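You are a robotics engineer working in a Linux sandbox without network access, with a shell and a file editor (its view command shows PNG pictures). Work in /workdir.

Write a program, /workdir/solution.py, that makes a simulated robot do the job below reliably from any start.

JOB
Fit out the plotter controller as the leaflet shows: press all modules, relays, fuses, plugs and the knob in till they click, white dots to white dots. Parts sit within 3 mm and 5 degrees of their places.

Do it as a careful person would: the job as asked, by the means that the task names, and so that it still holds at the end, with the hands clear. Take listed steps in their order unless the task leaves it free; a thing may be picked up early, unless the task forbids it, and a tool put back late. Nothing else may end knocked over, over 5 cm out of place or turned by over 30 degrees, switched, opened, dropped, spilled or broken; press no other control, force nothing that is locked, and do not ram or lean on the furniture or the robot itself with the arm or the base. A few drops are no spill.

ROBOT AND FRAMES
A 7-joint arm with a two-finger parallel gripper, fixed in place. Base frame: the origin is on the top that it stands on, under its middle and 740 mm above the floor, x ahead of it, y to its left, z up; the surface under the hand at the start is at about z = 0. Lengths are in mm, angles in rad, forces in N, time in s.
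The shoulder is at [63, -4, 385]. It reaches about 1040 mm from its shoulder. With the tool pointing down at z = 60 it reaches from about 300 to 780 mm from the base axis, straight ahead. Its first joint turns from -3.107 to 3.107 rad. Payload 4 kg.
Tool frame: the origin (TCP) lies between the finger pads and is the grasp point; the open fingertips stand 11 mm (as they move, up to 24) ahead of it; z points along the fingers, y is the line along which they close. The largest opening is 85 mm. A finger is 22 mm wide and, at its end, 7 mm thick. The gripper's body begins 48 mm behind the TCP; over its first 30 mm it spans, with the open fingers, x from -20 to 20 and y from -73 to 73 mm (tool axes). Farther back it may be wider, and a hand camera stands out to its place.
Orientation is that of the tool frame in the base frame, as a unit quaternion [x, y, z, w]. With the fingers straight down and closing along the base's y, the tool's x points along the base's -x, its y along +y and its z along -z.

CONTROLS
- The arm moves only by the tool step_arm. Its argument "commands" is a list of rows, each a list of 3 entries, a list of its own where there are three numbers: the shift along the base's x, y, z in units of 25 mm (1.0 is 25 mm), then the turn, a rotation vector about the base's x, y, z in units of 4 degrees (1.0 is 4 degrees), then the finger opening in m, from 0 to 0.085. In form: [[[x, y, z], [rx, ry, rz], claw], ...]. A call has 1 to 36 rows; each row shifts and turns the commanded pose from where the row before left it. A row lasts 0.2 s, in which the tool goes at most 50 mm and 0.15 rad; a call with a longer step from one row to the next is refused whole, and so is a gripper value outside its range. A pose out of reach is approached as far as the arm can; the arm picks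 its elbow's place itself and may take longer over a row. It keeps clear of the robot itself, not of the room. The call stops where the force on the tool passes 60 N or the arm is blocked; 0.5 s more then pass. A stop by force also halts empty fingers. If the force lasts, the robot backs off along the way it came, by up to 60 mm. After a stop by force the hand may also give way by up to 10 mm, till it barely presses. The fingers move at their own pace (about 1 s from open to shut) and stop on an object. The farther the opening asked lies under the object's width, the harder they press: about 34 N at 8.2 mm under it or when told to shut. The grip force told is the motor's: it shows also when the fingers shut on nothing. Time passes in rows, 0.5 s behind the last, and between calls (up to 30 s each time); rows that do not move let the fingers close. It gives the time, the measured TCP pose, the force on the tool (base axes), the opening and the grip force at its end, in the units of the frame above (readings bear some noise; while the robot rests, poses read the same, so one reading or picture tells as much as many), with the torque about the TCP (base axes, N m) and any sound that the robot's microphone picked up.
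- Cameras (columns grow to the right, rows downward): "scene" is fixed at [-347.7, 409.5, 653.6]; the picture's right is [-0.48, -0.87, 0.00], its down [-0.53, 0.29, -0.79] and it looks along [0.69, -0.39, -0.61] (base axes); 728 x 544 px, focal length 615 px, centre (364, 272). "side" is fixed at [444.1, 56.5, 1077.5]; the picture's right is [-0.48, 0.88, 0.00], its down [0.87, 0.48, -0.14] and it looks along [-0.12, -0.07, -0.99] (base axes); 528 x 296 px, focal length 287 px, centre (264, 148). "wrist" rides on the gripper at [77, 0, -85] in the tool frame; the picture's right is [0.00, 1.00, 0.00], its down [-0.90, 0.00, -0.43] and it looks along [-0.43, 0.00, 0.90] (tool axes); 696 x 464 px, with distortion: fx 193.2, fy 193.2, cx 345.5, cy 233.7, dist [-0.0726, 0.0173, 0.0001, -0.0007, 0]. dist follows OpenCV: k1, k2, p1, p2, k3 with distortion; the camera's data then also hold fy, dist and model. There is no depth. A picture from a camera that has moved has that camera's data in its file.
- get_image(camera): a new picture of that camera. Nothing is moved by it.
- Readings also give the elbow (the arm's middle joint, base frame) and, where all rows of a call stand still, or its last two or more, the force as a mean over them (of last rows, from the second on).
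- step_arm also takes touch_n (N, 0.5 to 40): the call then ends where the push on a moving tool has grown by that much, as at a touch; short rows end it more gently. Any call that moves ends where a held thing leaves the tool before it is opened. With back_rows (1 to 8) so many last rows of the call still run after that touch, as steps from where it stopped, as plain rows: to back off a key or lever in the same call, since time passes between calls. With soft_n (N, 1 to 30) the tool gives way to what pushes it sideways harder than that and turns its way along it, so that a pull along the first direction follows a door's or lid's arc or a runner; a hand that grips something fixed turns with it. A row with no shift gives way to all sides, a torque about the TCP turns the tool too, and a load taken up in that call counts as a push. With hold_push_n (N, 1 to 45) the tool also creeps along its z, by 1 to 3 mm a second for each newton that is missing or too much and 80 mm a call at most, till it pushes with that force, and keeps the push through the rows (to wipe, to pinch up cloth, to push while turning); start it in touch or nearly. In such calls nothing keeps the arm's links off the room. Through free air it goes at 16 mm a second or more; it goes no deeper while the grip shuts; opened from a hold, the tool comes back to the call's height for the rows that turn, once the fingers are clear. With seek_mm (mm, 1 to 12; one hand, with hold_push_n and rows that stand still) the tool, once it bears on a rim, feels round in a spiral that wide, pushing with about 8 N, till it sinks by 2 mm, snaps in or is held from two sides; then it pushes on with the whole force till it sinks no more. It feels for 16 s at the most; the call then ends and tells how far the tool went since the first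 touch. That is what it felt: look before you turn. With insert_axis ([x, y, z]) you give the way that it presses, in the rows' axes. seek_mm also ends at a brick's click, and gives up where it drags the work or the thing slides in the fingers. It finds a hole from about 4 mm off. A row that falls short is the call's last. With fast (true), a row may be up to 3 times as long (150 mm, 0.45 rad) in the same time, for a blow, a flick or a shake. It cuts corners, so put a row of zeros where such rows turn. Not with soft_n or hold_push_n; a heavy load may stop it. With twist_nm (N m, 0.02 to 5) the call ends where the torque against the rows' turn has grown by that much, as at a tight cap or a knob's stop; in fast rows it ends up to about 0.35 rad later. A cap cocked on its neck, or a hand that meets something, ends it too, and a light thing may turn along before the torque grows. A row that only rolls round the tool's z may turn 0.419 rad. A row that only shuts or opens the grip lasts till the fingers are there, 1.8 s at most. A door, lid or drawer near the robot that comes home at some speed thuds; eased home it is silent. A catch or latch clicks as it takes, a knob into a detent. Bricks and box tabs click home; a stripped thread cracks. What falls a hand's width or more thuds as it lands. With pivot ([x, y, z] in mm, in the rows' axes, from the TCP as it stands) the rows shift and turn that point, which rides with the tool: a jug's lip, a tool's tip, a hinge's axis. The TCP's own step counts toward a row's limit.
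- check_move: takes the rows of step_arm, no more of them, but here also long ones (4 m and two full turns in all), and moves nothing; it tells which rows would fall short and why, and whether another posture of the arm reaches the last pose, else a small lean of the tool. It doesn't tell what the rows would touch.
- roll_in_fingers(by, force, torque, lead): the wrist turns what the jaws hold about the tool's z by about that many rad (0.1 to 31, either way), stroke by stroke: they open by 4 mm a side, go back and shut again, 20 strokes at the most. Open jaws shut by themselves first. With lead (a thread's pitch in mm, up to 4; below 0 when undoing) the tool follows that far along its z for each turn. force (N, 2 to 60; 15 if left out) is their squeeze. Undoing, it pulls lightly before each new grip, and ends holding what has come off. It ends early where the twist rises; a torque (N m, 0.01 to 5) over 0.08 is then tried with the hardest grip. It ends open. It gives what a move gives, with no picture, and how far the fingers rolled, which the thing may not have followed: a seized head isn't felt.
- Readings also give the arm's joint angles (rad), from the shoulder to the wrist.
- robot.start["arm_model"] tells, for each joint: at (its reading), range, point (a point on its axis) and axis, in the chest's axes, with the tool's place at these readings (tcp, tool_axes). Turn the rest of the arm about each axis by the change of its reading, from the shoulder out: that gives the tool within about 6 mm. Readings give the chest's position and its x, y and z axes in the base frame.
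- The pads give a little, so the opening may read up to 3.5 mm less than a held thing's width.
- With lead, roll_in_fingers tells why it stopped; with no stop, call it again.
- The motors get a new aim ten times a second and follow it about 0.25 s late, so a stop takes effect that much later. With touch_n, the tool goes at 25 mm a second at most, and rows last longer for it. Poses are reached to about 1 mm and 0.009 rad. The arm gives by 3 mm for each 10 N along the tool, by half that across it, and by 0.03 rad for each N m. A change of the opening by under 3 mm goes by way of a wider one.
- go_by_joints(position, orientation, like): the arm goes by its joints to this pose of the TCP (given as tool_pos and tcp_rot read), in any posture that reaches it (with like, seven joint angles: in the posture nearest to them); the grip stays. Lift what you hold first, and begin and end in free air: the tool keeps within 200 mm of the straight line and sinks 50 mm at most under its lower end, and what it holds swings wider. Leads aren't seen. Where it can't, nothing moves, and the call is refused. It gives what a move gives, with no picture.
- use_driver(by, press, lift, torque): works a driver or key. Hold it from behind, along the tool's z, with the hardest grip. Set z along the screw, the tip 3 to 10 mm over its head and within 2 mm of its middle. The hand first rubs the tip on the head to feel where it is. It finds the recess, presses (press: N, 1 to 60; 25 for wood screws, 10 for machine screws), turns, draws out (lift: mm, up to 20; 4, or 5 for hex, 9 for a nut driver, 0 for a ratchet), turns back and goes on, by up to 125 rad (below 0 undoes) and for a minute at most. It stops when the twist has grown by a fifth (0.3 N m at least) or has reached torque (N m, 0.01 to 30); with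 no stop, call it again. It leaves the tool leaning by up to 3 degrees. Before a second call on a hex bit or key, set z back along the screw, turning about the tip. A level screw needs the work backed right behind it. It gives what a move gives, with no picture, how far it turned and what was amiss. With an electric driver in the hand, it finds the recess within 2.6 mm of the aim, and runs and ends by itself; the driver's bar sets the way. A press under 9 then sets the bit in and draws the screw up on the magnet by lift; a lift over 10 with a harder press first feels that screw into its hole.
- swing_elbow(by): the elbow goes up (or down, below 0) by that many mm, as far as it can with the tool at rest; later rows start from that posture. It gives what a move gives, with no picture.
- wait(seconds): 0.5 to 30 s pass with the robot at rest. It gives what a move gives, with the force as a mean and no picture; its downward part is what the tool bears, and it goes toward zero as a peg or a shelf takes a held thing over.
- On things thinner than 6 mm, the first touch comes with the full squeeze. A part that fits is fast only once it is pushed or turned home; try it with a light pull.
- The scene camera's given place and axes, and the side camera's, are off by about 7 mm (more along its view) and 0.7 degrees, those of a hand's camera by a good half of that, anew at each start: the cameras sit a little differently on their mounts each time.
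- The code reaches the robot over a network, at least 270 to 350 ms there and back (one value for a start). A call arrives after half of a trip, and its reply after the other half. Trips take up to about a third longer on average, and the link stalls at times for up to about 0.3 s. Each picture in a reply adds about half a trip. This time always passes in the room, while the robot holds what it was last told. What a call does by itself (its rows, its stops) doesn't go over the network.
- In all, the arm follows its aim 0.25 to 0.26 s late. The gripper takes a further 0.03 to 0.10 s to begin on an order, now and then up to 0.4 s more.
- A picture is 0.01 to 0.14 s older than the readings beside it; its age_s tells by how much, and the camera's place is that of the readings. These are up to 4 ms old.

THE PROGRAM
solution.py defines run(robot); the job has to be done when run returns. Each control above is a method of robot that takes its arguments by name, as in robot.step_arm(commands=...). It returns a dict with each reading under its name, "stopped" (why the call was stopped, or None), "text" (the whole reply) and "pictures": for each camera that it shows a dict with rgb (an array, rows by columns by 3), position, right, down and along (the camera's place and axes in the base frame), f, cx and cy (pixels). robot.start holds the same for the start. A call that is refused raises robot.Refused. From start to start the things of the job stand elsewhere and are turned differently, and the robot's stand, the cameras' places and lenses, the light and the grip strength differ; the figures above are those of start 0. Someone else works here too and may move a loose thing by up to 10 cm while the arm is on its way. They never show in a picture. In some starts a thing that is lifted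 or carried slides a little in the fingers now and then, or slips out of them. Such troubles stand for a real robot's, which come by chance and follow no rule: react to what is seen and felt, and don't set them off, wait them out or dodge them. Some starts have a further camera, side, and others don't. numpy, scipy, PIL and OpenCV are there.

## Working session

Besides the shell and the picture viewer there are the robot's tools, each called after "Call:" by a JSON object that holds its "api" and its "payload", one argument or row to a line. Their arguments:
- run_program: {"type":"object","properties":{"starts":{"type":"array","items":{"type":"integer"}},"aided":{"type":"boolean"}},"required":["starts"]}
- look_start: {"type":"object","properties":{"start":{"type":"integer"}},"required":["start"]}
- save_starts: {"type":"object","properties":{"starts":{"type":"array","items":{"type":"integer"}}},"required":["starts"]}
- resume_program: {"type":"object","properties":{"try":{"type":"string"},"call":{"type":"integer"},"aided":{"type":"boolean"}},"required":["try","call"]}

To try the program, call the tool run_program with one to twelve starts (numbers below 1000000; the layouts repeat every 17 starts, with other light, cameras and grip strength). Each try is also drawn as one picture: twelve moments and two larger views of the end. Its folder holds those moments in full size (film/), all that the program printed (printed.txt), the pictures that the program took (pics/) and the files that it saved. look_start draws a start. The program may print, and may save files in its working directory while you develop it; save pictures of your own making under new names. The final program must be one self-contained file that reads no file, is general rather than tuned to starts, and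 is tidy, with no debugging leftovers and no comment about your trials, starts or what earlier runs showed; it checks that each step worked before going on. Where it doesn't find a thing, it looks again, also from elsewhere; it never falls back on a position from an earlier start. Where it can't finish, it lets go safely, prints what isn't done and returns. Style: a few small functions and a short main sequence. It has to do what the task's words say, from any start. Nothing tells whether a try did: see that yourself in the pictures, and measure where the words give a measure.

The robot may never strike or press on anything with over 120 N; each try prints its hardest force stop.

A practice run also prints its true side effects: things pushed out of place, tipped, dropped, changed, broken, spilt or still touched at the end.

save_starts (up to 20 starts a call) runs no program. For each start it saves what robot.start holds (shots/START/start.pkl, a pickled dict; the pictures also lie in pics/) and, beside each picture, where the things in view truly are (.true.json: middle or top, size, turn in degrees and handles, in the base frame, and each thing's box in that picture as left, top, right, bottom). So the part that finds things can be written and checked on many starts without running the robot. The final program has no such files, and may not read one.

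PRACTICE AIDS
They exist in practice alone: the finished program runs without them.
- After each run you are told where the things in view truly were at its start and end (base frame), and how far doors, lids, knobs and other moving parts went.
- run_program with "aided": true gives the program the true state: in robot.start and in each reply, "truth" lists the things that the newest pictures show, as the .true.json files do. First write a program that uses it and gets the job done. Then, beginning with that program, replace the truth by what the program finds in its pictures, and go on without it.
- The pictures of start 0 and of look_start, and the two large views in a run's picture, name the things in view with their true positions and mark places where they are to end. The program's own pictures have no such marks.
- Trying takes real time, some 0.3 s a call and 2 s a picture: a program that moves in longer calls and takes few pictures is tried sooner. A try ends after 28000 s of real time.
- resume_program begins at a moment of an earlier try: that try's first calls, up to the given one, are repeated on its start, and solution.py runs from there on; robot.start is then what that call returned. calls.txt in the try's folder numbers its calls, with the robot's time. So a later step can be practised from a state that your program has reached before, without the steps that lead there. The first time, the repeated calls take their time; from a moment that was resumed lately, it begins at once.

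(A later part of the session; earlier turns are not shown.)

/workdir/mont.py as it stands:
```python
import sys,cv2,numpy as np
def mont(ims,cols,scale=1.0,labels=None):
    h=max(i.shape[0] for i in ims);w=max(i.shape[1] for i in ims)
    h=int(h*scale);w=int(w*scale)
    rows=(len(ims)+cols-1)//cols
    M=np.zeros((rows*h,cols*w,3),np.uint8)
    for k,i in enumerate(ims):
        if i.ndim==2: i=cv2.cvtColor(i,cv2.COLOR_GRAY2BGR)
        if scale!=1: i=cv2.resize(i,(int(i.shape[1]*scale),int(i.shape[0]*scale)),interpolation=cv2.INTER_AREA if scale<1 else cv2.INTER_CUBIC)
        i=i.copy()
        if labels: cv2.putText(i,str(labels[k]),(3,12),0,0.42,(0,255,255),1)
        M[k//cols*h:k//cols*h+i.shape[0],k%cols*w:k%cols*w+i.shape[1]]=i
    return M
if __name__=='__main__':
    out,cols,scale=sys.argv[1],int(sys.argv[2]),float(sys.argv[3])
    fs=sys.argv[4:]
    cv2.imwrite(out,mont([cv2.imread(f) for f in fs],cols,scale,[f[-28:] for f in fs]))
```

```bash
cd /workdir; cat src/d_see.py src/e_fit.py src/f_parts.py
```

```text
# ---------------------------------------------------------------- pictures

def tones(rgb):
    """Log brightness, red against green, and yellow against blue."""
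    return np.log(np.float32(rgb) + 12) @ np.float32([[1 / 3, 1, 0.5], [1 / 3, -1, 0.5], [1 / 3, 0, -1]])


def sample(image, pixels):
    """The image's values at (..., 2) pixels; zero outside of it."""
    flat = pixels.reshape(-1, 2).astype(np.float32)
    rows = np.resize(flat, (len(flat) // 1024 + 1, 1024, 2))
    values = cv2.remap(image, rows, None, cv2.INTER_LINEAR)
    return values.reshape((-1,) + image.shape[2:])[:len(flat)].reshape(pixels.shape[:-1] + image.shape[2:])


class View:
    """A picture, with the known things that may hide others; for the hand's camera, give the opening and the mount."""

    def __init__(self, picture, opening=None, mount=CAMERA_MOUNT, joints=None):
        axes = np.transpose([picture['right'], picture['down'], picture['along']])
        self.tool = make_pose(Rotation.from_matrix(axes).as_matrix(), picture['position']) @ inverse(CAMERA_MOUNT)
        self.camera, self.rgb = self.tool @ mount, np.float32(picture['rgb'])
        self.focal = np.array([picture['f'], picture.get('fy', picture['f'])])
        self.centre, self.lens = np.array([picture['cx'], picture['cy']]), np.array(picture.get('dist', np.zeros(5)), float)
        self.free = np.pad(np.ones(self.rgb[4:, 4:, 0].shape, np.uint8), 2)
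        self.things, self.joints = [], joints
        if opening is not None:
            solids = hand_model(opening).solids
            self.things.append((Model(solids[:2]), self.tool))
            self.mask(Model(solids[4:]), self.tool)

    def mask(self, model, pose):
        """Leaves out what the model covers."""
        height, width = self.free.shape
        rays = self.rays(grid(np.arange(1.5, height, 4), np.arange(1.5, width, 4))[:, ::-1])
        _, face = model.cast((self.camera - pose)[:3, 3] @ pose[:3, :3], rays @ pose[:3, :3])
        self.free = self.free & cv2.erode(cv2.resize(np.uint8(face < 0).reshape(height // 4, -1), (width, height)), np.ones((5, 5)))

    def rays(self, pixels):
        bent = (np.asarray(pixels, float) - self.centre) / self.focal
        flat = cv2.undistortPointsIter(bent[:, None], np.eye(3), self.lens, None, None, (cv2.TERM_CRITERIA_COUNT, 15, 0))
        return unit(np.c_[flat[:, 0], np.ones(len(flat))]) @ self.camera[:3, :3].T

    def project(self, points):
        local = (points - self.camera[:3, 3]) @ self.camera[:3, :3]
        x, y = (np.clip(local[..., i] / np.maximum(local[..., 2], 1e-3), -4, 4) for i in (0, 1))
        k1, k2, p1, p2, k3 = self.lens
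        square = x * x + y * y
        scale = 1 + square * (k1 + square * (k2 + square * k3)) + 2 * (p1 * y + p2 * x)
        return np.stack([x * scale + p2 * square, y * scale + p1 * square], -1) * self.focal + self.centre

    def shows(self, points):
        return sample(self.free, self.project(points)) > 0


# ---------------------------------------------------------------- finding the large things

def surface(model, spacing, facing=Z):
    """Points on the model as seen from afar, with their tones."""
    across = np.arange(-model.radius, model.radius, spacing)
    slanted = turn(facing, 17)[:3, :3] @ np.c_[np.cross(Y, facing), Y]
    eye = model.middle + 3000 * facing
    rays = unit(model.middle + grid(across, across) @ slanted.T - eye)
    depth, face = model.cast(eye, rays)
    hit = face >= 0
    return eye + depth[hit, None] * rays[hit], tones([COLOURS[model.materials[f // 3]] for f in face[hit]])


def likeness(points, expected, places, views, step):
    """For each (x, y, yaw), how well the pictures' tones at the points correlate with the expected ones."""
    weights, total, count = np.float32((0.4, 1, 1)), 0, 0
    world = np.float32(apply(flat_pose(places), points))
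    for view in views:
        pixels = view.project(world)
        seen = np.float32(sample(view.free, pixels))[..., None]
        blur = max(0.6, 0.3 * step * view.focal[0] / view.camera[2, 3])
        found = sample(cv2.GaussianBlur(tones(view.rgb), (0, 0), blur), pixels)
        number = seen.sum(1, keepdims=True) + 1e-3
        a, b = ((v - (v * seen).sum(1, keepdims=True) / number) * seen * weights for v in (found, expected))
        total, count = total + 2 * (a * b).sum((1, 2)), count + (a * a + b * b).sum((1, 2))
    return total / (count + 0.3 * len(points) * np.var(expected * weights, 0).sum())


def locate(points, expected, places, views, step):
    """The best of the places, refined on ever finer grids."""
    around = grid((-1, 0, 1), (-1, 0, 1), (-0.5, 0, 0.5))
    for keep in (12, 6, 3, 1, 1, 1, 1, 1):
        scores = np.concatenate([likeness(points, expected, some, views, step)
                                 for some in np.array_split(places, len(places) * len(points) // 500000 + 1)])
        best, step = places[np.argsort(-scores)[:keep]], step * 0.62
        places = (best[:, None] + step * around).reshape(-1, 3)
    return flat_pose(best[0])


def places_in(frame, xs, ys, yaws):
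    places = grid(xs, ys, yaws)
    return np.c_[apply(frame, places)[:, :2], places[:, 2] + heading(frame[:3, 0])]


def find_workplace(views):
    """The middle between the two trays, with y toward the leaflet."""
    points, expected = surface(WORKPLACE, 24)
    return locate(points, expected, grid(range(150, 660, 30), range(-600, 601, 30), range(0, 360, 10)), views, 30)


def find_board(views, near):
    places = places_in(near, range(-140, 141, 20), range(-140, 141, 20), range(0, 360, 12))
    return locate(*surface(Model(BOARD.solids + [box('table', 130, 95, (-1, 0))]), 7), places, views, 20)


def find_leaflet(views, workplace):
    points, expected = surface(LEAFLET, 14)
    places = places_in(workplace, range(-160, 161, 20), range(60, 321, 20), range(-16, 17, 8))
    return locate(apply(LEAFLET_LEAN, points), expected, places, views, 20)


def find_tray(views, workplace, side):
    places = places_in(workplace, side * np.arange(140, 400, 20), range(-120, 121, 20), range(-20, 21, 10))
    return locate(*surface(TRAY_SIGHT, 7), places, views, 20)


def find_bin(views, leaflet):
    places = places_in(leaflet, np.arange(-620, -220, 12), np.arange(-420, -180, 16), (-4, 0, 4))
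    return locate(*surface(BIN_SIGHT, 7, unit(X + Z)), places, views, 12)


def white_balance(views, leaflet):
    """The gains that make the leaflet's paper grey."""
    points = apply(leaflet, surface(LEAFLET, 10)[0])
    white = np.percentile(np.concatenate([sample(view.rgb, view.project(points))[view.shows(points)] for view in views]), 75, 0)
    return np.float32(np.clip(white.mean() / white, 0.85, 1.15))


# ---------------------------------------------------------------- fitting a model to pictures

CONTRAST = np.float32([[0.33, 0.7, 0.35], [0.33, -0.7, 0.35], [0.33, 0, -0.7]])
FREE = np.eye(6)
FLAT = FREE[[0, 1, 5]]


def blurred(image, sigma):
    return cv2.GaussianBlur(np.float32(image), (0, 0), sigma).reshape(image.shape)


def spread(image, known, sigma):
    """The local mean of the image where it is known, carried on into the rest."""
    both = np.dstack([image * known[..., None], known])
    both = blurred(both, sigma) + 1e-4 * both.mean((0, 1)) + 1e-12
    return both[..., :-1] / both[..., -1:]


def plausible(seen, own):
    """The colour nearest to the seen one that light, shade and glare can make of a material's own."""
    level, own_level = seen.mean(-1, keepdims=True), own.mean(-1, keepdims=True)
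    tint, own_tint = seen - level, own - own_level
    strength = (tint * own_tint).sum(-1, keepdims=True) / ((own_tint ** 2).sum(-1, keepdims=True) + 1)
    level = np.clip(level, 0.5 * own_level - 10, 1.5 * own_level + 25)
    expected = level + np.clip(strength, 0.45, 1.5) * own_tint
    return expected + np.clip(seen - expected, -0.04 * level, 0.04 * level)


class Patch:
    """The part of a view about a point, resampled as if the camera were aimed at it."""

    def __init__(self, view, middle, radius, spacing):
        self.eye, self.spacing = view.camera[:3, 3], spacing
        self.distance, self.along = np.linalg.norm(middle - self.eye), unit(middle - self.eye)
        across = unit(np.cross(self.along, (0.8, 0.5, 0.1)))
        self.axes, steps = np.array([across, np.cross(self.along, across)]), np.arange(-radius, radius + 0.01, spacing)
        points = middle + grid(steps, steps) @ self.axes
        self.rays, self.shape = unit(points - self.eye), (len(steps), len(steps))
        pixels = view.project(points).reshape(self.shape + (2,))
        self.rgb, self.free = sample(view.rgb, pixels), sample(view.free, pixels) > 0
        self.pixel = spacing / np.linalg.norm(np.diff(pixels, axis=0), axis=2).mean()
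        self.hidden_from = np.inf
        for model, pose in view.things:
            self.hidden_from = np.minimum(self.hidden_from, self.cast(model, pose)[0].ravel() + 3)

    def cast(self, model, pose):
        depth, face = model.cast((self.eye - pose[:3, 3]) @ pose[:3, :3], self.rays @ pose[:3, :3])
        return depth.reshape(self.shape), np.where(depth < self.hidden_from, face, -1).reshape(self.shape)

    def draw(self, model, pose, blur):
        """The patch, the model drawn over its background in the best-fitting colours, and the model's depth."""
        depth, face = self.cast(model, pose)
        faces = np.unique(face[face >= 0])
        sigma = np.hypot(blur, 0.8 * self.pixel) / self.spacing
        seen, cover = blurred(self.rgb, blur / self.spacing), blurred(face[..., None] == np.r_[-1, faces], sigma)
        ground = cover[..., :1] * spread(seen, (cover[..., 0] > 0.95) & self.free, sigma + 1.2 / self.spacing)
        own = np.float32([COLOURS[model.materials[f // 3]] for f in faces]).reshape(-1, 3)
        shares = cover[self.free, 1:]
        colours = np.linalg.solve(shares.T @ shares + 0.5 * np.eye(len(faces)), shares.T @ (seen - ground)[self.free] + 0.5 * own)
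        drawn = ground + cover[..., 1:] @ np.float32(plausible(colours, own))
        return seen, drawn, spread(np.where(face < 0, 0, depth - self.distance)[..., None], face >= 0, sigma) + self.distance

    def compare(self, model, pose, blur):
        """The misfit, and the normal equations for a step of the pose."""
        seen, drawn, depth = self.draw(model, pose, blur)
        error = (seen - drawn) @ CONTRAST
        square = (error ** 2).sum(2) / 12 ** 2
        slopes = np.stack(np.gradient(drawn @ CONTRAST, self.spacing, axis=(0, 1)), -1)
        used = self.free & ((slopes ** 2).sum((2, 3)) > 9)
        rays, depth = self.rays[used.ravel()], depth[used]
        pull = slopes[used] @ self.axes
        pull = (pull - (pull @ rays[..., None]) * self.along) * (self.distance / depth)[..., None]
        lever = np.radians(self.eye + depth * rays - pose[:3, 3])
        weight = (1 + square[used]) ** -0.5
        rows = (np.dstack([pull, np.cross(lever[:, None], pull)]) * weight[:, None, None]).reshape(-1, 6)
        return np.log1p(square[self.free]).sum() * self.spacing ** 2, rows.T @ rows, -rows.T @ (error[used] * weight[:, None]).ravel()


def refine(model, pose, patches, freedom, blurs):
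    """The pose that fits the patches best, moved only along the rows of freedom, and its misfit."""
    drift = np.zeros(6)
    for blur in blurs:
        misfit, matrix, vector = (sum(terms) for terms in zip(*(patch.compare(model, pose, blur) for patch in patches)))
        matrix = freedom @ matrix @ freedom.T
        step = np.linalg.solve(matrix + (1e-4 * np.trace(matrix) + 1) * np.eye(len(freedom)), freedom @ vector) @ freedom
        drift = 1.4 * step / max(1, np.abs(step / (1, 1, 1, 5, 5, 5)).max()) + 0.6 * drift * (drift @ vector > 0)
        pose = nudged(pose, drift)
    return pose, misfit


# ---------------------------------------------------------------- the board's marks

def sight_marks(view, board, reach):
    """The marks that are found within reach of where they are expected, and their pixels."""
    step = 0.15 + reach / 40
    wide, narrow = (step * np.arange(-count, count + 1) for count in (int((reach + 3.4) / step), int(3.4 / step)))
    matches = []
    for *mark, radius in MARKS:
        pixels = view.project(apply(board, mark + grid(wide, wide, [0]))).reshape(len(wide), -1, 2)
        spot = blurred(np.hypot(narrow, narrow[:, None]) < radius, 0.5 / step)
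        match = cv2.matchTemplate(sample(view.rgb, pixels)[..., 0], spot, cv2.TM_CCOEFF_NORMED)
        matches.append(np.maximum(match, 0) * view.shows(apply(board, [mark])))
    shifts = grid(*[row(len(matches[0]), step)] * 2, [0])
    together = shifts[sum(cv2.dilate(match, np.ones((5, 5))) ** 4 for match in matches).argmax()]
    matches = np.reshape(matches, (len(MARKS), -1)) * (np.linalg.norm(shifts - together, axis=1) < 3.5)
    good = matches.max(1) > 0.72
    return MARKS[good, :3], view.project(apply(board, (MARKS[:, :3] + shifts[matches.argmax(1)])[good]))


def fit_marks(views, board, mount, calibrate=False):
    """The board's pose and, to calibrate, the camera's true mount, with the marks that bear them out."""
    def changed(step):
        return nudged(board, step[:3] @ FLAT), nudged(mount, step[3:]) if calibrate else mount

    def errors(step):
        pose, camera = changed(step)
        for view in views:
            view.camera = view.tool @ camera
        found = [view.project(apply(pose, marks)) - pixels for view, (marks, pixels) in zip(views, sights)]
        return np.r_[np.concatenate(found).ravel(), 0.01 * step]

    for reach in (15, 8, 3, 1.5):
        sights = [sight_marks(view, board, reach) for view in views]
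        step = least_squares(errors, np.zeros(9 if calibrate else 3), loss='cauchy', f_scale=reach / 5).x
        agree = np.hypot(*errors(step)[:-len(step)].reshape(-1, 2).T) < 1
        board, mount = changed(step)
    return board, mount, np.concatenate([marks for marks, _ in sights])[agree]


# ---------------------------------------------------------------- finding the parts

HUES = dict(green=0.3, orange=0.4, purple=0.12, yellow=0.45, red=0.35, blue=0.45)  # with the least chroma that counts


@dataclass(eq=False)
class Part:
    """A part as seen: how well it matches, and by how much it beats its other poses."""
    kind: Kind
    pose: np.ndarray
    match: float = 1.0
    lead: float = 1.0

    @property
    def middle(self):
        return apply(self.pose, [self.kind.model.middle])[0]


def colour_votes(rgb, seen):
    """For a top view in cells of 3 mm: how clearly each cell shows each of the hues, and lastly a dark blob."""
    level, chroma = np.split(tones(rgb), [1], -1)
    along = chroma @ unit(tones([COLOURS[hue] for hue in HUES])[:, 1:]).T
    hues = np.clip((along - np.float32(list(HUES.values()))) / 0.25, 0, 1) * (along == along.max(-1, keepdims=True))
    narrow, wide = (cv2.morphologyEx(level[..., 0] * seen, cv2.MORPH_CLOSE, cv2.getStructuringElement(cv2.MORPH_ELLIPSE, size))
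                    for size in ((3, 3), (17, 17)))
    return np.concatenate([hues, (np.clip((wide - narrow - 0.25) / 0.7, 0, 1) * (1 - hues.max(-1)))[..., None]], -1)


def spots(views, frame, spans, before=()):
    """(strength, colour, point) where the views agree on a patch of colour; with earlier views, only on new ones."""
    axes = [np.arange(*span, step) for span, step in zip(spans, (3, 3, 8))]
    points = np.float32(apply(frame, grid(*axes))).reshape(*map(len, axes), 3)
    votes, weights = 0, 0.03
    for view, earlier in itertools.zip_longest(views, before):
        rgb, seen = sample(view.rgb, view.project(points)), view.shows(points)
        weight = (seen * (250 / np.linalg.norm(points - view.camera[:3, 3], axis=-1)) ** 4)[..., None]
        change = np.abs(tones(rgb) - tones(sample(earlier.rgb, earlier.project(points)))).sum(-1, keepdims=True) if earlier else 1
        votes, weights = votes + weight * colour_votes(rgb, seen) * (change > 0.3), weights + weight
    votes = ndimage.gaussian_filter(votes / weights, (2.2, 2.2, 0, 0))
    peaks = np.argwhere((votes == ndimage.maximum_filter(votes, (11, 11, 9, 1))) & (votes > 0.025))
    return sorted(((votes[x, y, z, hue], [*HUES, 'black'][hue], np.float64(points[x, y, z])) for x, y, z, hue in peaks),
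                  key=lambda spot: -spot[0])


def strangeness(rgb, colours):
    """For each pixel and each colour, how badly the pixel goes with a surface of that colour."""
    seen = rgb[..., None, :]
    return np.log1p((((seen - plausible(seen, np.float32(colours))) @ CONTRAST) ** 2).sum(-1) / 8 ** 2)


def edges(image, weak):
    """The direction of the edge at each pixel, as its doubled angle's cosine and sine, faded where it is weak."""
    down, right = np.gradient(blurred(image, 0.6), axis=(0, 1))
    doubled = np.stack([(down ** 2 - right ** 2).sum(2), 2 * (down * right).sum(2)])
    return doubled / (np.hypot(*doubled) + weak ** 2)


def resting(model, spin, spot):
    """The model, turned by spin, with its middle over the spot and its lowest point level with it."""
    solids = model.boxes(spin)
    lowest = heights(solids.poses, solids.halves)[0].min()
    return shift(spot - np.r_[apply(spin, [model.middle])[0, :2], lowest]) @ spin


def ways_to_lie(model, rests, places, step):
    return [resting(model, turn(Z, yaw) @ turn(X, roll) @ turn(Y, pitch), place)
            for place, (roll, pitch), yaw in itertools.product(places, rests, range(0, 360, step))]


def angle_between(kind, pose, other):
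    return min(np.linalg.norm(step_between(pose, other @ turn(Z, spin))[3:]) for spin in kind.spins)


def guesses(kind, views, spot, floor):
    """Rough poses near the spot, for each way to lie, going by the part's colours and edges."""
    model, offsets = kind.model, grid(range(-13, 14), range(-13, 14), (0, TRAY_TOP / 2, TRAY_TOP))
    patches, spectra = [Patch(view, spot, model.radius + 16, (model.radius + 16) / 24) for view in views], []
    for patch in patches:
        patch.hidden_from = np.inf
        rim = np.r_[patch.rgb[[0, -1], ::5], patch.rgb[::5, [0, -1]].swapaxes(0, 1)].reshape(-1, 3)
        votes = np.sort(strangeness(patch.rgb, rim))[..., 4:5] - strangeness(patch.rgb, [COLOURS[m] for m in model.materials])
        spectra.append(np.fft.rfft2(np.r_[np.moveaxis(votes, 2, 0).clip(-1, 2), 3 * edges(patch.rgb @ CONTRAST, 4)] * patch.free))
    found = []
    for pose in ways_to_lie(model, kind.rests, [np.r_[spot[:2], floor]], 15):
        scores = 0
        for patch, spectrum in zip(patches, spectra):
            masks = patch.cast(model, pose)[1][..., None] // 3 == np.arange(len(model.materials))
            own = np.fft.rfft2(np.r_[np.moveaxis(masks, 2, 0), edges(masks, 0.3)])
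            sums = np.fft.fftshift(np.fft.irfft2((spectrum * own.conj()).sum(0), patch.shape))
            scores = scores + sample(np.float32(sums), offsets @ patch.axes[::-1].T / patch.spacing + 24)
        found.append((scores.max(), shift(offsets[scores.argmax()]) @ pose))
    poses = []
    for _, pose in sorted(found, key=lambda entry: -entry[0]):
        wanted = len(poses) < 13 or pose[2, 2] > 0.9 and sum(other[2, 2] > 0.9 for other in poses) < 2
        if wanted and all(angle_between(kind, pose, other) > 50 for other in poses):
            poses.append(pose)
    return poses


def match_of(model, pose, patches):
    """How much of the detail about the model's place it explains: about 1 at best, 0 or less if it is not there."""
    explained, detail = 0, 1
    for patch in patches:
        seen, drawn, _ = patch.draw(model, pose, 0.7)
        near = (blurred(patch.cast(model, pose)[1] >= 0, 2 / patch.spacing) > 0.1) & patch.free
        bare = spread(seen, ~near & patch.free, 5 / patch.spacing)
        without, left = (np.log1p((((seen - image) @ CONTRAST) ** 2).sum(2) / 12 ** 2)[near].sum() for image in (bare, drawn))
        explained, detail = explained + without - left, detail + without + 0.1 * near.sum()
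    return explained / detail


def merit(model, pose, misfit, patches):
    return 30 * match_of(model, pose, patches) - misfit / len(patches) / model.radius


def settled(kind, pose, patches, floor):
    """The pose fitted finely, and its merit; it is flat on the floor or a tray unless leaning fits clearly better."""
    model, blurs = kind.model, (1, 1, 0.7, 0.7, 0.5, 0.5)
    up = max(((turn(X, roll) @ turn(Y, pitch))[2, :3] for roll, pitch in kind.rests), key=lambda way: way @ pose[2, :3])
    spin = make_pose(Rotation.align_vectors([Z], [pose[:3, :3] @ up])[0].as_matrix() @ pose[:3, :3], np.zeros(3))
    middle = apply(pose, [model.middle])[0]
    fits = [refine(model, resting(model, spin, np.r_[middle[:2], floor + rise]), patches, FLAT, blurs) for rise in (0, TRAY_TOP)]
    fits.append(refine(model, pose, patches, FREE, blurs * 2))
    merits = np.array([merit(model, *fit, patches) for fit in fits]) - (0, 0, 4)
    return fits[merits.argmax()][0], merits.max()


def recognise(kind, views, spot, floor=0.0):
    """The part of this kind that best explains the views near the spot."""
    model, poses = kind.model, guesses(kind, views, spot, floor)
    patches = [Patch(view, spot, model.radius + 14, 0.9) for view in views]
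    poses = [refine(model, pose, patches, FREE[[0, 1, 2, 5]], (1.5, 1.5, 1))[0] for pose in poses]
    for keep in (7, 4):
        fits = [refine(model, pose, patches, FREE, (1.5, 1.2, 1, 1, 0.8)) for pose in poses]
        poses = [pose for pose, _ in sorted(fits, key=lambda fit: -merit(model, *fit, patches))[:keep]]
    patches = [Patch(view, apply(poses[0], [model.middle])[0], model.radius + 6, 0.5) for view in views]
    fits = sorted((settled(kind, pose, patches, floor) for pose in poses), key=lambda fit: -fit[1])
    fits += [settled(kind, fits[0][0] @ turn(Z, spin), patches, floor) for spin in (0, 180)]
    (pose, best), *others = sorted(fits, key=lambda fit: -fit[1])
    rival = max((fit[1] for fit in others if angle_between(kind, pose, fit[0]) > 40), default=-np.inf)
    return Part(kind, pose, match_of(model, pose, patches), best - rival)
```

```bash
cd /workdir; cat dev/hooks.py dev/trace.py; cat viz.py; for s in 10 3 4 6 9 11; do echo "== $s"; grep -e '^!!' -e SLID -e CRASH -e '^cpu' runs/014_start$s/log.txt | cut -c1-150 | uniq -c | head -24; done
```

```text
import pickle as _pk, time as _time, traceback as _tb
np.set_printoptions(precision=2, suppress=True, linewidth=200)
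_T0=_time.time()
def log(*a):
    with open('log.txt','a') as f: f.write(' '.join(map(str,a))+'\n')
class Spy:
    """wraps the robot: logs calls, saves pictures"""
    def __init__(s,robot):
        s.r=robot;s.start=robot.start;s.Refused=robot.Refused;s.n=0;s.k=0;s.last=robot.start;s.tag='';s.truth=robot.start.get('truth',[])
        globals()['SPY']=s
    def __getattr__(s,name):
        def call(**kw):
            s.k+=1
            try: r=getattr(s.r,name)(**kw)
            except s.Refused as e:
                log(f'    #{s.k}',name,'REFUSED',e,{k:np.round(v,2) for k,v in kw.items() if k!='commands'});raise
            s.truth=r.get('truth',s.truth)
            if name=='get_image':
                d=dict(r);d['state']={k:v for k,v in s.last.items() if k not in('pictures','truth','arm_model')};d['tag']=s.tag;d['call']=s.k
                d['pictures']={c:{k:v for k,v in p.items() if k!='rgb'} for c,p in r['pictures'].items()}
                _pk.dump(d,open(f'shot{s.n:03d}.pkl','wb'));log(f'    #{s.k} shot {s.n}',s.tag);s.n+=1
            elif 'tool_pos' in r:
                s.last=r
                extra=[l for l in r['text'].split('\n') if l.split(':')[0] not in('time','tool_pos','tcp_rot','ft_force','mean force','torque','grip_width','finger_force','joint angles','elbow','chest position','chest axes',"joints allow a turn about the tool's z of")]
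                o={k:v for k,v in kw.items() if k not in('commands','position','orientation','like')}
                dq=f"dq {np.abs(np.array(r['joint angles'])-kw['like']).max():.2f} q {np.array(r['joint angles'])}" if 'like' in kw else f"d {np.sum([c[0] for c in kw['commands']],0)*25} g{kw['commands'][-1][2]*1000:.1f}" if 'commands' in kw else ''
                log(f'    #{s.k}',name[:4],f"t{r['time']:.0f}/{_time.time()-_T0:.0f}",dq,o or '','->',r['tool_pos'],'F',r.get('mean force',r['ft_force']),'w',r['grip_width'],r['finger_force'],*extra)
            return r
        return call
def xyy(P): return np.r_[P[:2,3],heading(P[:3,0])]
import builtins as _bi
def print(*a): log('!!',*a)
def _wrap(owner,name,before=None,after=None):
    f=getattr(owner,name) if owner else globals()[name]
    def g(*a,**k):
        if before: before(*a,**k)
        t=_time.process_time();r=f(*a,**k)
        if after: after(r,round(_time.process_time()-t,1),*a,**k)
        return r
    setattr(owner,name,g) if owner else globals().__setitem__(name,g)
def _tag(t): SPY.tag=t;log('>>',t)
def _true(p):
    T=[t for t in SPY.truth if 'centre' in t and max(t['size'])<60]
    if not T: return ''
    t=min(T,key=lambda t:np.linalg.norm(t['centre']-p));return f"TRUE {t['name']} {t['centre']} {t['yaw']} {t['tilt']}" if np.linalg.norm(t['centre']-p)<40 else 'TRUE none'
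def _desc(p): return f"{p.kind.name} {p.middle.round(1)} yaw {heading(p.pose[:3,0]):.1f} up {p.pose[2,:3]} m {p.match:.2f} lead {p.lead:.1f}"
def _state(b):
    _pk.dump(dict(board=b.board,trays=b.trays,frame=b.frame,furniture=[p for _,p in b.furniture],mount=b.arm.mount,gains=b.arm.gains,held=b.arm.held and (LEAFLET_ORDER.index(b.arm.held.kind),b.arm.held.pose),
      **{k:[(LEAFLET_ORDER.index(p.kind),p.pose) for p in getattr(b,k)] for k in('loose','fitted')}),open(f'state{SPY.k:04d}.pkl','wb'))
_wrap(Bench,'explore',lambda s:_tag('explore'),lambda r,t,s:(log('board',xyy(s.board),'mount',step_between(CAMERA_MOUNT,s.arm.mount),'frame',xyy(s.frame),s.arm.gains,t),_state(s)))
_wrap(Bench,'search_table',lambda s,c,t=None:_tag('survey'),lambda r,t,s,*a:_state(s))
_wrap(Bench,'search_board',lambda s,c:_tag('boardsearch'))
_wrap(Bench,'inspect',lambda s,p,c:_tag(f'inspect {c} {p.round()}'))
_wrap(None,'recognise',None,lambda r,t,k,v,*a:log('  rec',len(v),_desc(r),t,_true(r.middle)))
_wrap(None,'fit_marks',None,lambda r,t,v,b,*a,**k:log('  marks',len(r[2]),step_between(b,r[0])[[0,1,5]]))
_wrap(None,'choose_grasp',None,lambda r,t,a,p,g,o,firm=False:log('  grasp',firm,len(g),r and (f'{r.width:.1f}',r.hold[:3,2],apply(r.hold,[tip_reach(r.width)*Z])[0]),t))
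_wrap(Fitter,'advance',lambda s,p:(_state(s.bench),log('==',_desc(p))))
_wrap(Fitter,'pick_up',lambda s,p,g:_tag('pick '+p.kind.name),lambda r,t,s,p,g:(_state(s.bench),log('  held',s.arm.held.middle)))
_wrap(Fitter,'put_down',lambda s,g:_tag('put'))
_wrap(Fitter,'press_in',lambda s:_tag('press '+s.arm.held.kind.name),lambda r,t,s:log('++ fitted',s.bench.fitted[-1].kind.name))
def _inhand(r,t,s,*a):
    if s.held and SPY.truth:
        P=s.pose@s.held.pose;m=apply(P,[s.held.kind.model.middle])[0];t=min(SPY.truth,key=lambda t:np.linalg.norm(t['centre']-m)+99*(max(t['size'])>60));d=(t['centre']-m)@s.pose[:3,:3]
        dt=t['tilt']-np.degrees(np.arccos(np.clip(P[2,2],-1,1)))
        if 1.3<np.linalg.norm(d)<22 or abs(dt)>3 and np.linalg.norm(d)<22: log('      SLID',d.round(1),round(dt))
_wrap(Arm,'read',None,_inhand)
_run=run
def run(robot):
    try: _run(Spy(robot))
    except Exception: log('CRASH',_tb.format_exc());raise
    finally: log('cpu',round(_time.process_time()),'real',round(_time.time()-_T0))
from lib import *
import geo,pickle,glob,time,sys
from mont import mont
np.set_printoptions(precision=2,suppress=True,linewidth=170)
def bgr(v): return np.ascontiguousarray(np.clip(v.rgb if hasattr(v,'rgb') else v,0,255).astype(np.uint8)[...,::-1])
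def wire(im,project,boxes,col=(0,0,255),scale=1):
    C=grid((-1,1),(-1,1),(-1,1))
    for P,h in zip(boxes.poses,boxes.halves):
        c=apply(P,C*h)
        for i in range(8):
            for b in (1,2,4):
                if not i&b:
                    px=project(c[i]+np.linspace(0,1,12)[:,None]*(c[i|b]-c[i]))
                    cv2.polylines(im,[np.int32(np.clip((px+.5)*scale-.5,-5000,5000)*16)],False,col,1,cv2.LINE_AA,4)
    return im
def xyy(P): return np.r_[P[:2,3],heading(P[:3,0])]
def load_run(run,s):
    """list of dicts with picture (rgb), state, tag, truth"""
    d=f'/workdir/runs/{run:03d}_start{s}'
    fs=sorted(glob.glob(d+'/shot*.pkl'));ps=[p for p in sorted(glob.glob(d+'/pics/*_wrist.png'),key=lambda p:int(p.split('/')[-1].split('_')[0])) if not p.split('/')[-1].startswith('000_')]
    out=[]
    for i,f in enumerate(fs):
        r=pickle.load(open(f,'rb'));p=r['pictures'].get('wrist')
        if p is None: continue
        if 'rgb' not in p: r['png']=ps[len(out)]
        r['pic']=p;out.append(r)
    return out
def view_of(r,mount=CAMERA_MOUNT):
    p=dict(r['pic'])
    if 'rgb' not in p: p['rgb']=cv2.imread(r['png'])[...,::-1]
    return View(p,r['state']['grip_width'] if 'state' in r else 85,mount)
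== 10
      1 !! the driver is no longer where it was
      1       SLID [ 1.4 -0.2 -0. ] 0
      1       SLID [ 1.2 -0.5 -0.3] 0
      1       SLID [ 1.2  0.2 -0.4] 0
      1       SLID [ 1.7  0.2 -0.4] 0
      1       SLID [ 1.4  0.4 -0.4] 1
      1       SLID [ 1.3  0.1 -0.5] 0
      1       SLID [ 1.4 -0.  -0.2] 0
      1       SLID [ 0.2 -0.2  2.5] 0
      1       SLID [0.2 0.  3.1] 0
      1       SLID [-0.1  0.1  3.2] 0
      1 cpu 309 real 1870
== 3
      1       SLID [-1.3 -0.3  0.4] 1
      2 !! the place is out of reach
     12 !! no way to grasp the red fuse
      1       SLID [-1.4  0.2 -0.4] 0
      1       SLID [ 0.5  0.  -1.2] 0
      1 !! Not fitted: driver
      1 !! Not fitted: red fuse
      1 cpu 472 real 2191
== 4
      1       SLID [-1.5 -0.4 -0.2] 0
      1 !! the motor plug slipped out of the fingers
      1 !! the motor plug is no longer where it was
     17 !! no way to grasp the motor plug
      1 !! the knob is no longer where it was
     11 !! no way to grasp the knob
      1 !! Not fitted: motor plug
      1 !! Not fitted: power plug
      1 !! Not fitted: driver
      1 !! Not fitted: yellow fuse
      1 !! Not fitted: red fuse
      1 !! Not fitted: relay
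      1 !! Not fitted: knob
      1 cpu 5224 real 8639
== 6
      1       SLID [ 0.5 -0.1  1.8] -2
      1       SLID [ 0.9 -0.5  1.9] 2
      1       SLID [ 0.3 -0.4  2.3] 2
      1       SLID [0.4 0.1 1.5] 2
      1       SLID [ 0.3 -0.1  1.9] 2
      1       SLID [ 0.6 -0.4  1.9] 2
      1       SLID [0.6 0.1 2. ] 2
      2       SLID [ 0.9 -0.2  2.6] 2
      1       SLID [ 0.5 -0.1  2.5] 1
      1       SLID [0.5 0.2 1.5] 1
      6 !! the motor plug is no longer where it was
      1       SLID [ 1.7  0.4 -1.3] 0
      1       SLID [ 1.7  0.7 -1.2] 0
      1       SLID [ 1.1  0.1 -1.3] 0
      1       SLID [ 1.4  0.5 -1. ] 0
      1       SLID [ 1.3  0.2 -0.7] 0
      1       SLID [ 1.2  0.5 -1.2] 0
      1       SLID [ 1.3  0.2 -1.4] 0
      1       SLID [ 1.5  0.4 -1.6] 0
      1       SLID [-0.3  0.2  0.2] 4
     12 !! no way to grasp the red fuse
     12 !! no way to grasp the display
      1 !! the fingers met something
      1 !! Not fitted: red fuse
== 9
      1       SLID [-1.1  0.1 -0.8] 0
      1 !! the driver is no longer where it was
      1 !! no way to grasp the driver
      1       SLID [-1.1  0.3 -0.7] 0
     19 !! no way to grasp the driver
     12 !! no way to grasp the yellow fuse
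     12 !! no way to grasp the red fuse
      1 !! the display is no longer where it was
     11 !! no way to grasp the display
      1 !! Not fitted: driver
      1 !! Not fitted: yellow fuse
      1 !! Not fitted: red fuse
      1 !! Not fitted: display
      1 cpu 897 real 2496
== 11
      1 CRASH Traceback (most recent call last):
      1 cpu 65 real 268
```

```bash
cd /workdir; tail -32 runs/014_start11/log.txt | cut -c1-260; ls runs/014_start11 | head -30; ls runs/014_start11/film
```

```text
CRASH Traceback (most recent call last):
  File "solution.py", line 1407, in run
    try: _run(Spy(robot))
         ~~~~^^^^^^^^^^^^
  File "solution.py", line 1331, in run
    bench.search_table([*HUES, 'black'])
    ~~~~~~~~~~~~~~~~~~^^^^^^^^^^^^^^^^^^
  File "solution.py", line 1375, in g
    t=_time.process_time();r=f(*a,**k)
                             ~^^^^^^^^
  File "solution.py", line 1082, in search_table
    self.follow_up(spots(self.off_board(views), self.frame, ((0, 1070), (-520, 170), (4, 21))), colours)
    ~~~~~~~~~~~~~~^^^^^^^^^^^^^^^^^^^^^^^^^^^^^^^^^^^^^^^^^^^^^^^^^^^^^^^^^^^^^^^^^^^^^^^^^^^^^^^^^^^^^^
  File "solution.py", line 1074, in follow_up
    self.inspect(spot, colour)
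    ~~~~~~~~~~~~^^^^^^^^^^^^^^
  File "solution.py", line 1375, in g
    t=_time.process_time();r=f(*a,**k)
                             ~^^^^^^^^
  File "solution.py", line 1055, in inspect
    views = self.look_over([spot] * 3, 100, 35, vary=True)
  File "solution.py", line 983, in look_over
    views.append(self.look_at(target, distance, slant, views if vary else ()))
                 ~~~~~~~~~~~~^^^^^^^^^^^^^^^^^^^^^^^^^^^^^^^^^^^^^^^^^^^^^^^^
  File "solution.py", line 974, in look_at
    arm.travel(poses[some[best]], postures[best], obstacles)
    ~~~~~~~~~~^^^^^^^^^^^^^^^^^^^^^^^^^^^^^^^^^^^^^^^^^^^^^^
  File "solution.py", line 510, in travel
    raise Setback(self.stopped)
<run_path>.Setback: the force on the tool passed its limit at 63 N (the readings are from after the stop); the commanded pose is now the measured one

cpu 65 real 268
calls.txt
film
film.png
log.txt
pics
printed.txt
shot000.pkl
shot001.pkl
shot002.pkl
shot003.pkl
shot004.pkl
shot005.pkl
shot006.pkl
shot007.pkl
shot008.pkl
shot009.pkl
shot010.pkl
shot011.pkl
shot012.pkl
shot013.pkl
shot014.pkl
shot015.pkl
shot016.pkl
shot017.pkl
shot018.pkl
shot019.pkl
shot020.pkl
shot021.pkl
shot022.pkl
shot023.pkl
00_0s.png
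01_26s.png
02_48s.png
03_61s.png
04_79s.png
05_94s.png
06_120s.png
07_143s.png
08_161s.png
09_185s.png
10_213s.png
11_227s.png
```

```bash
cd /workdir; grep -v -e '^    #' runs/014_start4/log.txt | cut -c1-190 | uniq | head -120
```

```text
>> explore
  marks 98 [-0.95  2.46 -0.66]
board [ 438.54 -114.72   98.46] mount [-3.35  5.72  2.86  0.37  0.19 -0.09] frame [ 891.08 -178.09 -179.33] [0.9  0.97 1.15] 31.7
>> survey
>> inspect green [  33. -208.    4.]
  rec 3 motor plug [  35.2 -206.8    6. ] yaw -92.4 up [0. 1. 0.] m 0.70 lead 4.6 5.1 TRUE green motor plug [35.0, -207.0, 6.0] -93.0 90
>> inspect green [  43. -274.    4.]
  rec 3 motor plug [  49.6 -271.2    6. ] yaw 118.2 up [-0. -1.  0.] m 0.72 lead 6.1 5.3 TRUE green motor plug [50.0, -272.0, 6.0] 118.0 90
>> inspect green [ 238. -254.    4.]
  rec 3 motor plug [ 245.7 -243.7   20. ] yaw 67.8 up [-0. -0.  1.] m 0.80 lead 8.1 4.9 TRUE green motor plug [246.0, -244.0, 20.0] 69.0 0
>> inspect orange [ 663. -150.   20.]
  rec 3 power plug [ 652.1 -149.8   11. ] yaw -104.5 up [ 0.  0. -1.] m 0.28 lead 0.0 5.1 TRUE red processor module [649.0, -165.0, 18.0] 75.0 0
>> inspect purple [668. -84.  12.]
  rec 3 driver [672.  -96.1  10.9] yaw -126.4 up [-0. -0.  1.] m 0.41 lead 7.6 5.6 TRUE purple driver module [672.0, -96.0, 11.0] -126.0 0
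  rec 4 driver [672.  -96.2  10.9] yaw -126.4 up [ 0. -0.  1.] m 0.41 lead 6.5 7.5 TRUE purple driver module [672.0, -96.0, 11.0] -126.0 0
  rec 5 driver [671.9 -96.2  10.9] yaw -127.3 up [ 0. -0.  1.] m 0.42 lead 8.2 9.8 TRUE purple driver module [672.0, -96.0, 11.0] -126.0 0
>> inspect yellow [ 97. 234.   4.]
  rec 3 yellow fuse [122.8 252.7   2.4] yaw -45.1 up [0. 1. 0.] m 0.00 lead 0.0 2.3 TRUE none
>> inspect red [ 648. -159.   12.]
  rec 3 red fuse [ 643.3 -173.8   11.4] yaw 159.5 up [0. 1. 0.] m 0.43 lead 2.1 2.8 TRUE red processor module [649.0, -165.0, 18.0] 75.0 0
  rec 3 processor [ 648.6 -165.    18.2] yaw 74.8 up [ 0. -0.  1.] m 0.81 lead 24.4 9.4 TRUE red processor module [649.0, -165.0, 18.0] 75.0 0
>> inspect red [121. 234.   4.]
  rec 3 red fuse [122.2 202.2  -3.3] yaw -148.1 up [-0.76 -0.51 -0.41] m -0.45 lead 14.3 2.2 TRUE none
  rec 3 processor [131.7 200.4   4. ] yaw -170.1 up [-0.31 -0.73  0.61] m 0.01 lead 1.3 8.9 TRUE none
>> inspect blue [106. 225.  12.]
  rec 3 relay [ 84.7 234.    7.4] yaw 124.5 up [-1. -0.  0.] m -0.11 lead 0.5 4.4 TRUE none
>> inspect black [ 789. -184.   20.]
  rec 3 display [ 794.7 -182.6   17. ] yaw 24.1 up [-0.  0.  1.] m 0.81 lead 13.0 8.4 TRUE grey display module [795.0, -183.0, 17.0] 24.0 0
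  rec 3 knob [ 784.5 -183.5    9.1] yaw -69.6 up [-0.  1.  0.] m 0.47 lead 4.0 3.8 TRUE grey display module [795.0, -183.0, 17.0] 24.0 0
>> inspect black [148. 228.  12.]
  rec 3 display [158.4 200.9  -3.1] yaw -176.5 up [-0.05  0.98  0.17] m 0.41 lead 2.8 7.9 TRUE none
  rec 3 knob [143.2 198.3   3.5] yaw -31.9 up [-0.38 -0.01  0.92] m -0.23 lead 33.6 3.7 TRUE none
  rec 4 display [170.2 209.4  13.7] yaw -173.1 up [0. 1. 0.] m 0.31 lead 0.4 10.0 TRUE none
>> inspect black [-44. 232.   4.]
  rec 3 display [-46.9 219.6  22.4] yaw 179.9 up [ 0.05 -0.97  0.23] m 0.63 lead 1.8 7.1 TRUE none
  rec 3 knob [-72.6 258.8  29.7] yaw -179.2 up [-0.05  0.6   0.8 ] m 0.80 lead 9.1 3.1 TRUE none
>> boardsearch
>> inspect green [ 402. -156.   12.]
  rec 3 motor plug [ 389.3 -160.4   27.7] yaw 86.8 up [-0.11  0.34 -0.93] m 0.37 lead 1.2 4.5 TRUE none
  rec 3 motor plug [ 425.3 -165.7   43.3] yaw -163.9 up [0.72 0.36 0.6 ] m 0.26 lead 1.6 5.0 TRUE none
  rec 4 motor plug [ 393.  -159.8   23.1] yaw 10.5 up [-0.05  0.97 -0.23] m 0.42 lead 1.4 7.0 TRUE none
  rec 5 motor plug [ 393.9 -160.5   26. ] yaw 97.1 up [-0.  1.  0.] m 0.40 lead 1.7 8.4 TRUE none
>> inspect green [ 396. -117.   12.]
  rec 3 motor plug [ 384.  -116.5   23.9] yaw -31.4 up [-0.93  0.35  0.16] m 0.32 lead 1.1 5.4 TRUE none
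  rec 3 motor plug [ 383.3 -128.9   45. ] yaw 115.5 up [-1.  0.  0.] m 0.25 lead 0.8 5.0 TRUE none
>> inspect green [375. -78.  28.]
  rec 3 motor plug [379.9 -81.6  30. ] yaw 91.9 up [-1.  0.  0.] m 0.36 lead 0.3 5.1 TRUE none
  rec 3 motor plug [389.7 -84.5  46. ] yaw 30.5 up [ 0.  0. -1.] m 0.35 lead 0.4 5.2 TRUE none
  rec 4 motor plug [383.7 -75.3  26. ] yaw 100.7 up [-0.  1.  0.] m 0.31 lead 1.9 6.2 TRUE none
>> inspect green [ 394. -205.   20.]
  rec 3 motor plug [ 394.5 -204.5   23. ] yaw 115.9 up [-0.88 -0.18 -0.44] m 0.47 lead 0.4 4.7 TRUE none
  rec 3 motor plug [ 398.8 -201.4   32.1] yaw -80.9 up [-0.43  0.9  -0.01] m 0.53 lead 3.9 4.4 TRUE none
  rec 4 motor plug [ 401.  -199.6   31.2] yaw -91.4 up [-0.33  0.94  0.04] m 0.36 lead 2.4 6.3 TRUE none
  rec 5 motor plug [ 398.  -202.7   26.9] yaw -76.7 up [-0.34  0.87 -0.35] m 0.42 lead 1.0 8.3 TRUE none
>> inspect green [402. -34.  44.]
  rec 3 motor plug [420.4 -31.8  26. ] yaw 93.3 up [-0.  1.  0.] m 0.24 lead 0.3 5.0 TRUE none
  rec 3 motor plug [392. -45.  41.] yaw -85.8 up [-0. -1.  0.] m 0.30 lead 1.2 5.1 TRUE none
>> inspect green [ 434. -187.   44.]
  rec 3 motor plug [ 413.5 -193.4   31. ] yaw 115.7 up [-0.  0. -1.] m 0.45 lead 0.6 4.6 TRUE none
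  rec 3 motor plug [ 412.3 -198.4   33.7] yaw 155.0 up [0.15 0.98 0.1 ] m 0.48 lead 3.5 4.6 TRUE none
  rec 4 motor plug [ 412.6 -202.8   36.1] yaw 141.1 up [-0.16 -0.88 -0.45] m 0.39 lead 0.4 6.2 TRUE none
  rec 5 motor plug [ 392.9 -201.    52.5] yaw -102.8 up [0.31 0.62 0.73] m -0.01 lead 0.3 8.1 TRUE none
>> inspect green [ 451. -179.   44.]
  rec 3 motor plug [ 454.6 -171.9   31. ] yaw 6.3 up [ 0.  0. -1.] m 0.18 lead 0.4 5.4 TRUE none
  rec 3 motor plug [ 434.5 -167.    46. ] yaw -106.0 up [ 0.  0. -1.] m 0.38 lead 1.4 5.8 TRUE none
  rec 4 motor plug [ 432.1 -169.    45. ] yaw 8.8 up [-1. -0.  0.] m 0.40 lead 0.2 5.8 TRUE none
  rec 5 motor plug [ 432.6 -169.2   45. ] yaw 7.1 up [-1. -0.  0.] m 0.35 lead 0.4 7.8 TRUE none
>> survey
== motor plug [ 245.7 -243.7   20. ] yaw 67.8 up [-0. -0.  1.] m 0.80 lead 8.1
  grasp True 4 ('20.0', array([-0.  , -0.13, -0.99]), array([ 0.  ,  7.75, 12.52])) 4.5
>> pick motor plug
      SLID [-1.5 -0.4 -0.2] 0
  held [-7.53  0.   25.89]
>> press motor plug
  marks 14 [-0.4  -0.4  -0.13]
++ fitted motor plug
>> boardsearch
>> inspect green [378. -74.  12.]
  rec 3 motor plug [378.6 -77.1  34.1] yaw 99.8 up [-0.  0.  1.] m 0.73 lead 5.4 4.6 TRUE green motor plug [379.0, -77.0, 34.0] 99.0 0
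  rec 3 motor plug [382.3 -76.3  37.3] yaw -82.4 up [-0.05  0.99  0.15] m 0.57 lead 1.3 5.0 TRUE green motor plug [379.0, -77.0, 34.0] 99.0 0
>> inspect green [ 452. -182.   44.]
  rec 3 motor plug [ 466.  -201.8   22.9] yaw -130.0 up [-0.62  0.26  0.74] m 0.31 lead 1.6 5.1 TRUE none
  rec 3 motor plug [ 438.3 -172.4   45. ] yaw -152.8 up [-1.  0.  0.] m 0.26 lead 0.2 5.0 TRUE none
>> inspect green [ 403. -161.   12.]
  rec 3 motor plug [ 388.9 -160.6   26. ] yaw 89.1 up [-0.  1.  0.] m 0.37 lead 0.8 5.1 TRUE none
  rec 3 motor plug [ 410.8 -170.5   46. ] yaw 76.2 up [ 0.  0. -1.] m 0.22 lead 0.5 5.3 TRUE none
  rec 4 motor plug [ 393.7 -159.4   26. ] yaw 87.1 up [0. 1. 0.] m 0.29 lead 0.1 7.1 TRUE none
>> inspect green [ 394. -120.   12.]
  rec 3 motor plug [ 387.3 -119.2   31. ] yaw -85.4 up [ 0.  0. -1.] m 0.41 lead 0.9 4.4 TRUE none
  rec 3 motor plug [ 394.  -122.4   45. ] yaw -106.2 up [-1. -0.  0.] m 0.38 lead 0.4 3.8 TRUE none
  rec 4 motor plug [ 381.8 -117.2   22.9] yaw 95.8 up [-0.02  0.99 -0.16] m 0.50 lead 3.7 6.6 TRUE none
  rec 5 motor plug [ 380.2 -119.6   22.4] yaw -176.0 up [-0.17  0.98 -0.08] m 0.47 lead 1.0 9.0 TRUE none
>> inspect green [ 366. -137.   44.]
  rec 3 motor plug [ 383.7 -118.5   19. ] yaw -74.3 up [-1.  0.  0.] m 0.49 lead 0.2 4.3 TRUE none
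  rec 3 motor plug [ 380.3 -120.4   22.2] yaw 102.7 up [ 0.04  1.   -0.04] m 0.48 lead 3.7 5.0 TRUE none
  rec 3 motor plug [ 381.7 -125.7   37.4] yaw 91.6 up [0.08 0.98 0.19] m 0.36 lead 2.4 4.9 TRUE none
  rec 4 motor plug [ 384.9 -119.    20. ] yaw 97.1 up [ 0.  0. -1.] m 0.61 lead 0.0 6.3 TRUE none
  rec 5 motor plug [ 384.9 -119.    20. ] yaw 97.3 up [ 0.  0. -1.] m 0.59 lead 0.0 7.1 TRUE none
== motor plug [ 384.9 -119.    20. ] yaw 97.3 up [ 0.  0. -1.] m 0.59 lead 0.0
  grasp True 3 None 0.0
  grasp False 24 None 0.0
  grasp False 70 None 6.5
  grasp False 96 None 6.9
  grasp False 24 ('12.0', array([0., 0., 1.]), array([-10.  ,   0.  ,  10.05])) 3.3
>> pick motor plug
!! the motor plug slipped out of the fingers
>> survey
>> inspect green [  51. -205.   20.]
  rec 3 motor plug [  35.2 -207.     6. ] yaw -92.1 up [-0.  1.  0.] m 0.73 lead 2.5 5.2 TRUE green motor plug [35.0, -207.0, 6.0] -93.0 90
  rec 4 motor plug [  35.3 -206.9    6. ] yaw -91.6 up [0. 1. 0.] m 0.70 lead 1.9 6.9 TRUE green motor plug [35.0, -207.0, 6.0] -93.0 90
  rec 5 motor plug [  35.3 -206.9    6. ] yaw -91.8 up [0. 1. 0.] m 0.72 lead 4.6 8.7 TRUE green motor plug [35.0, -207.0, 6.0] -93.0 90
>> boardsearch
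>> inspect green [ 384. -158.   28.]
  rec 3 motor plug [ 391.6 -161.    31. ] yaw 100.6 up [ 0.  0. -1.] m 0.34 lead 0.2 4.2 TRUE none
  rec 3 motor plug [ 396.9 -160.3   40.1] yaw -78.9 up [-0.15  0.95 -0.26] m 0.31 lead 0.1 4.4 TRUE none
>> inspect green [ 391. -203.   20.]
  rec 3 motor plug [ 397.9 -197.7   26. ] yaw -83.4 up [0. 1. 0.] m 0.44 lead 1.5 5.2 TRUE none
  rec 3 motor plug [ 398.5 -200.9   27. ] yaw -24.6 up [-0.    0.95 -0.32] m 0.61 lead 1.4 4.6 TRUE none
  rec 4 motor plug [ 397.5 -199.5   29.3] yaw 123.0 up [ 0.49  0.87 -0.01] m 0.38 lead 1.8 5.4 TRUE none
  rec 5 motor plug [ 403.7 -199.4   32.1] yaw 167.7 up [0.33 0.93 0.13] m 0.26 lead 2.2 7.3 TRUE none
```

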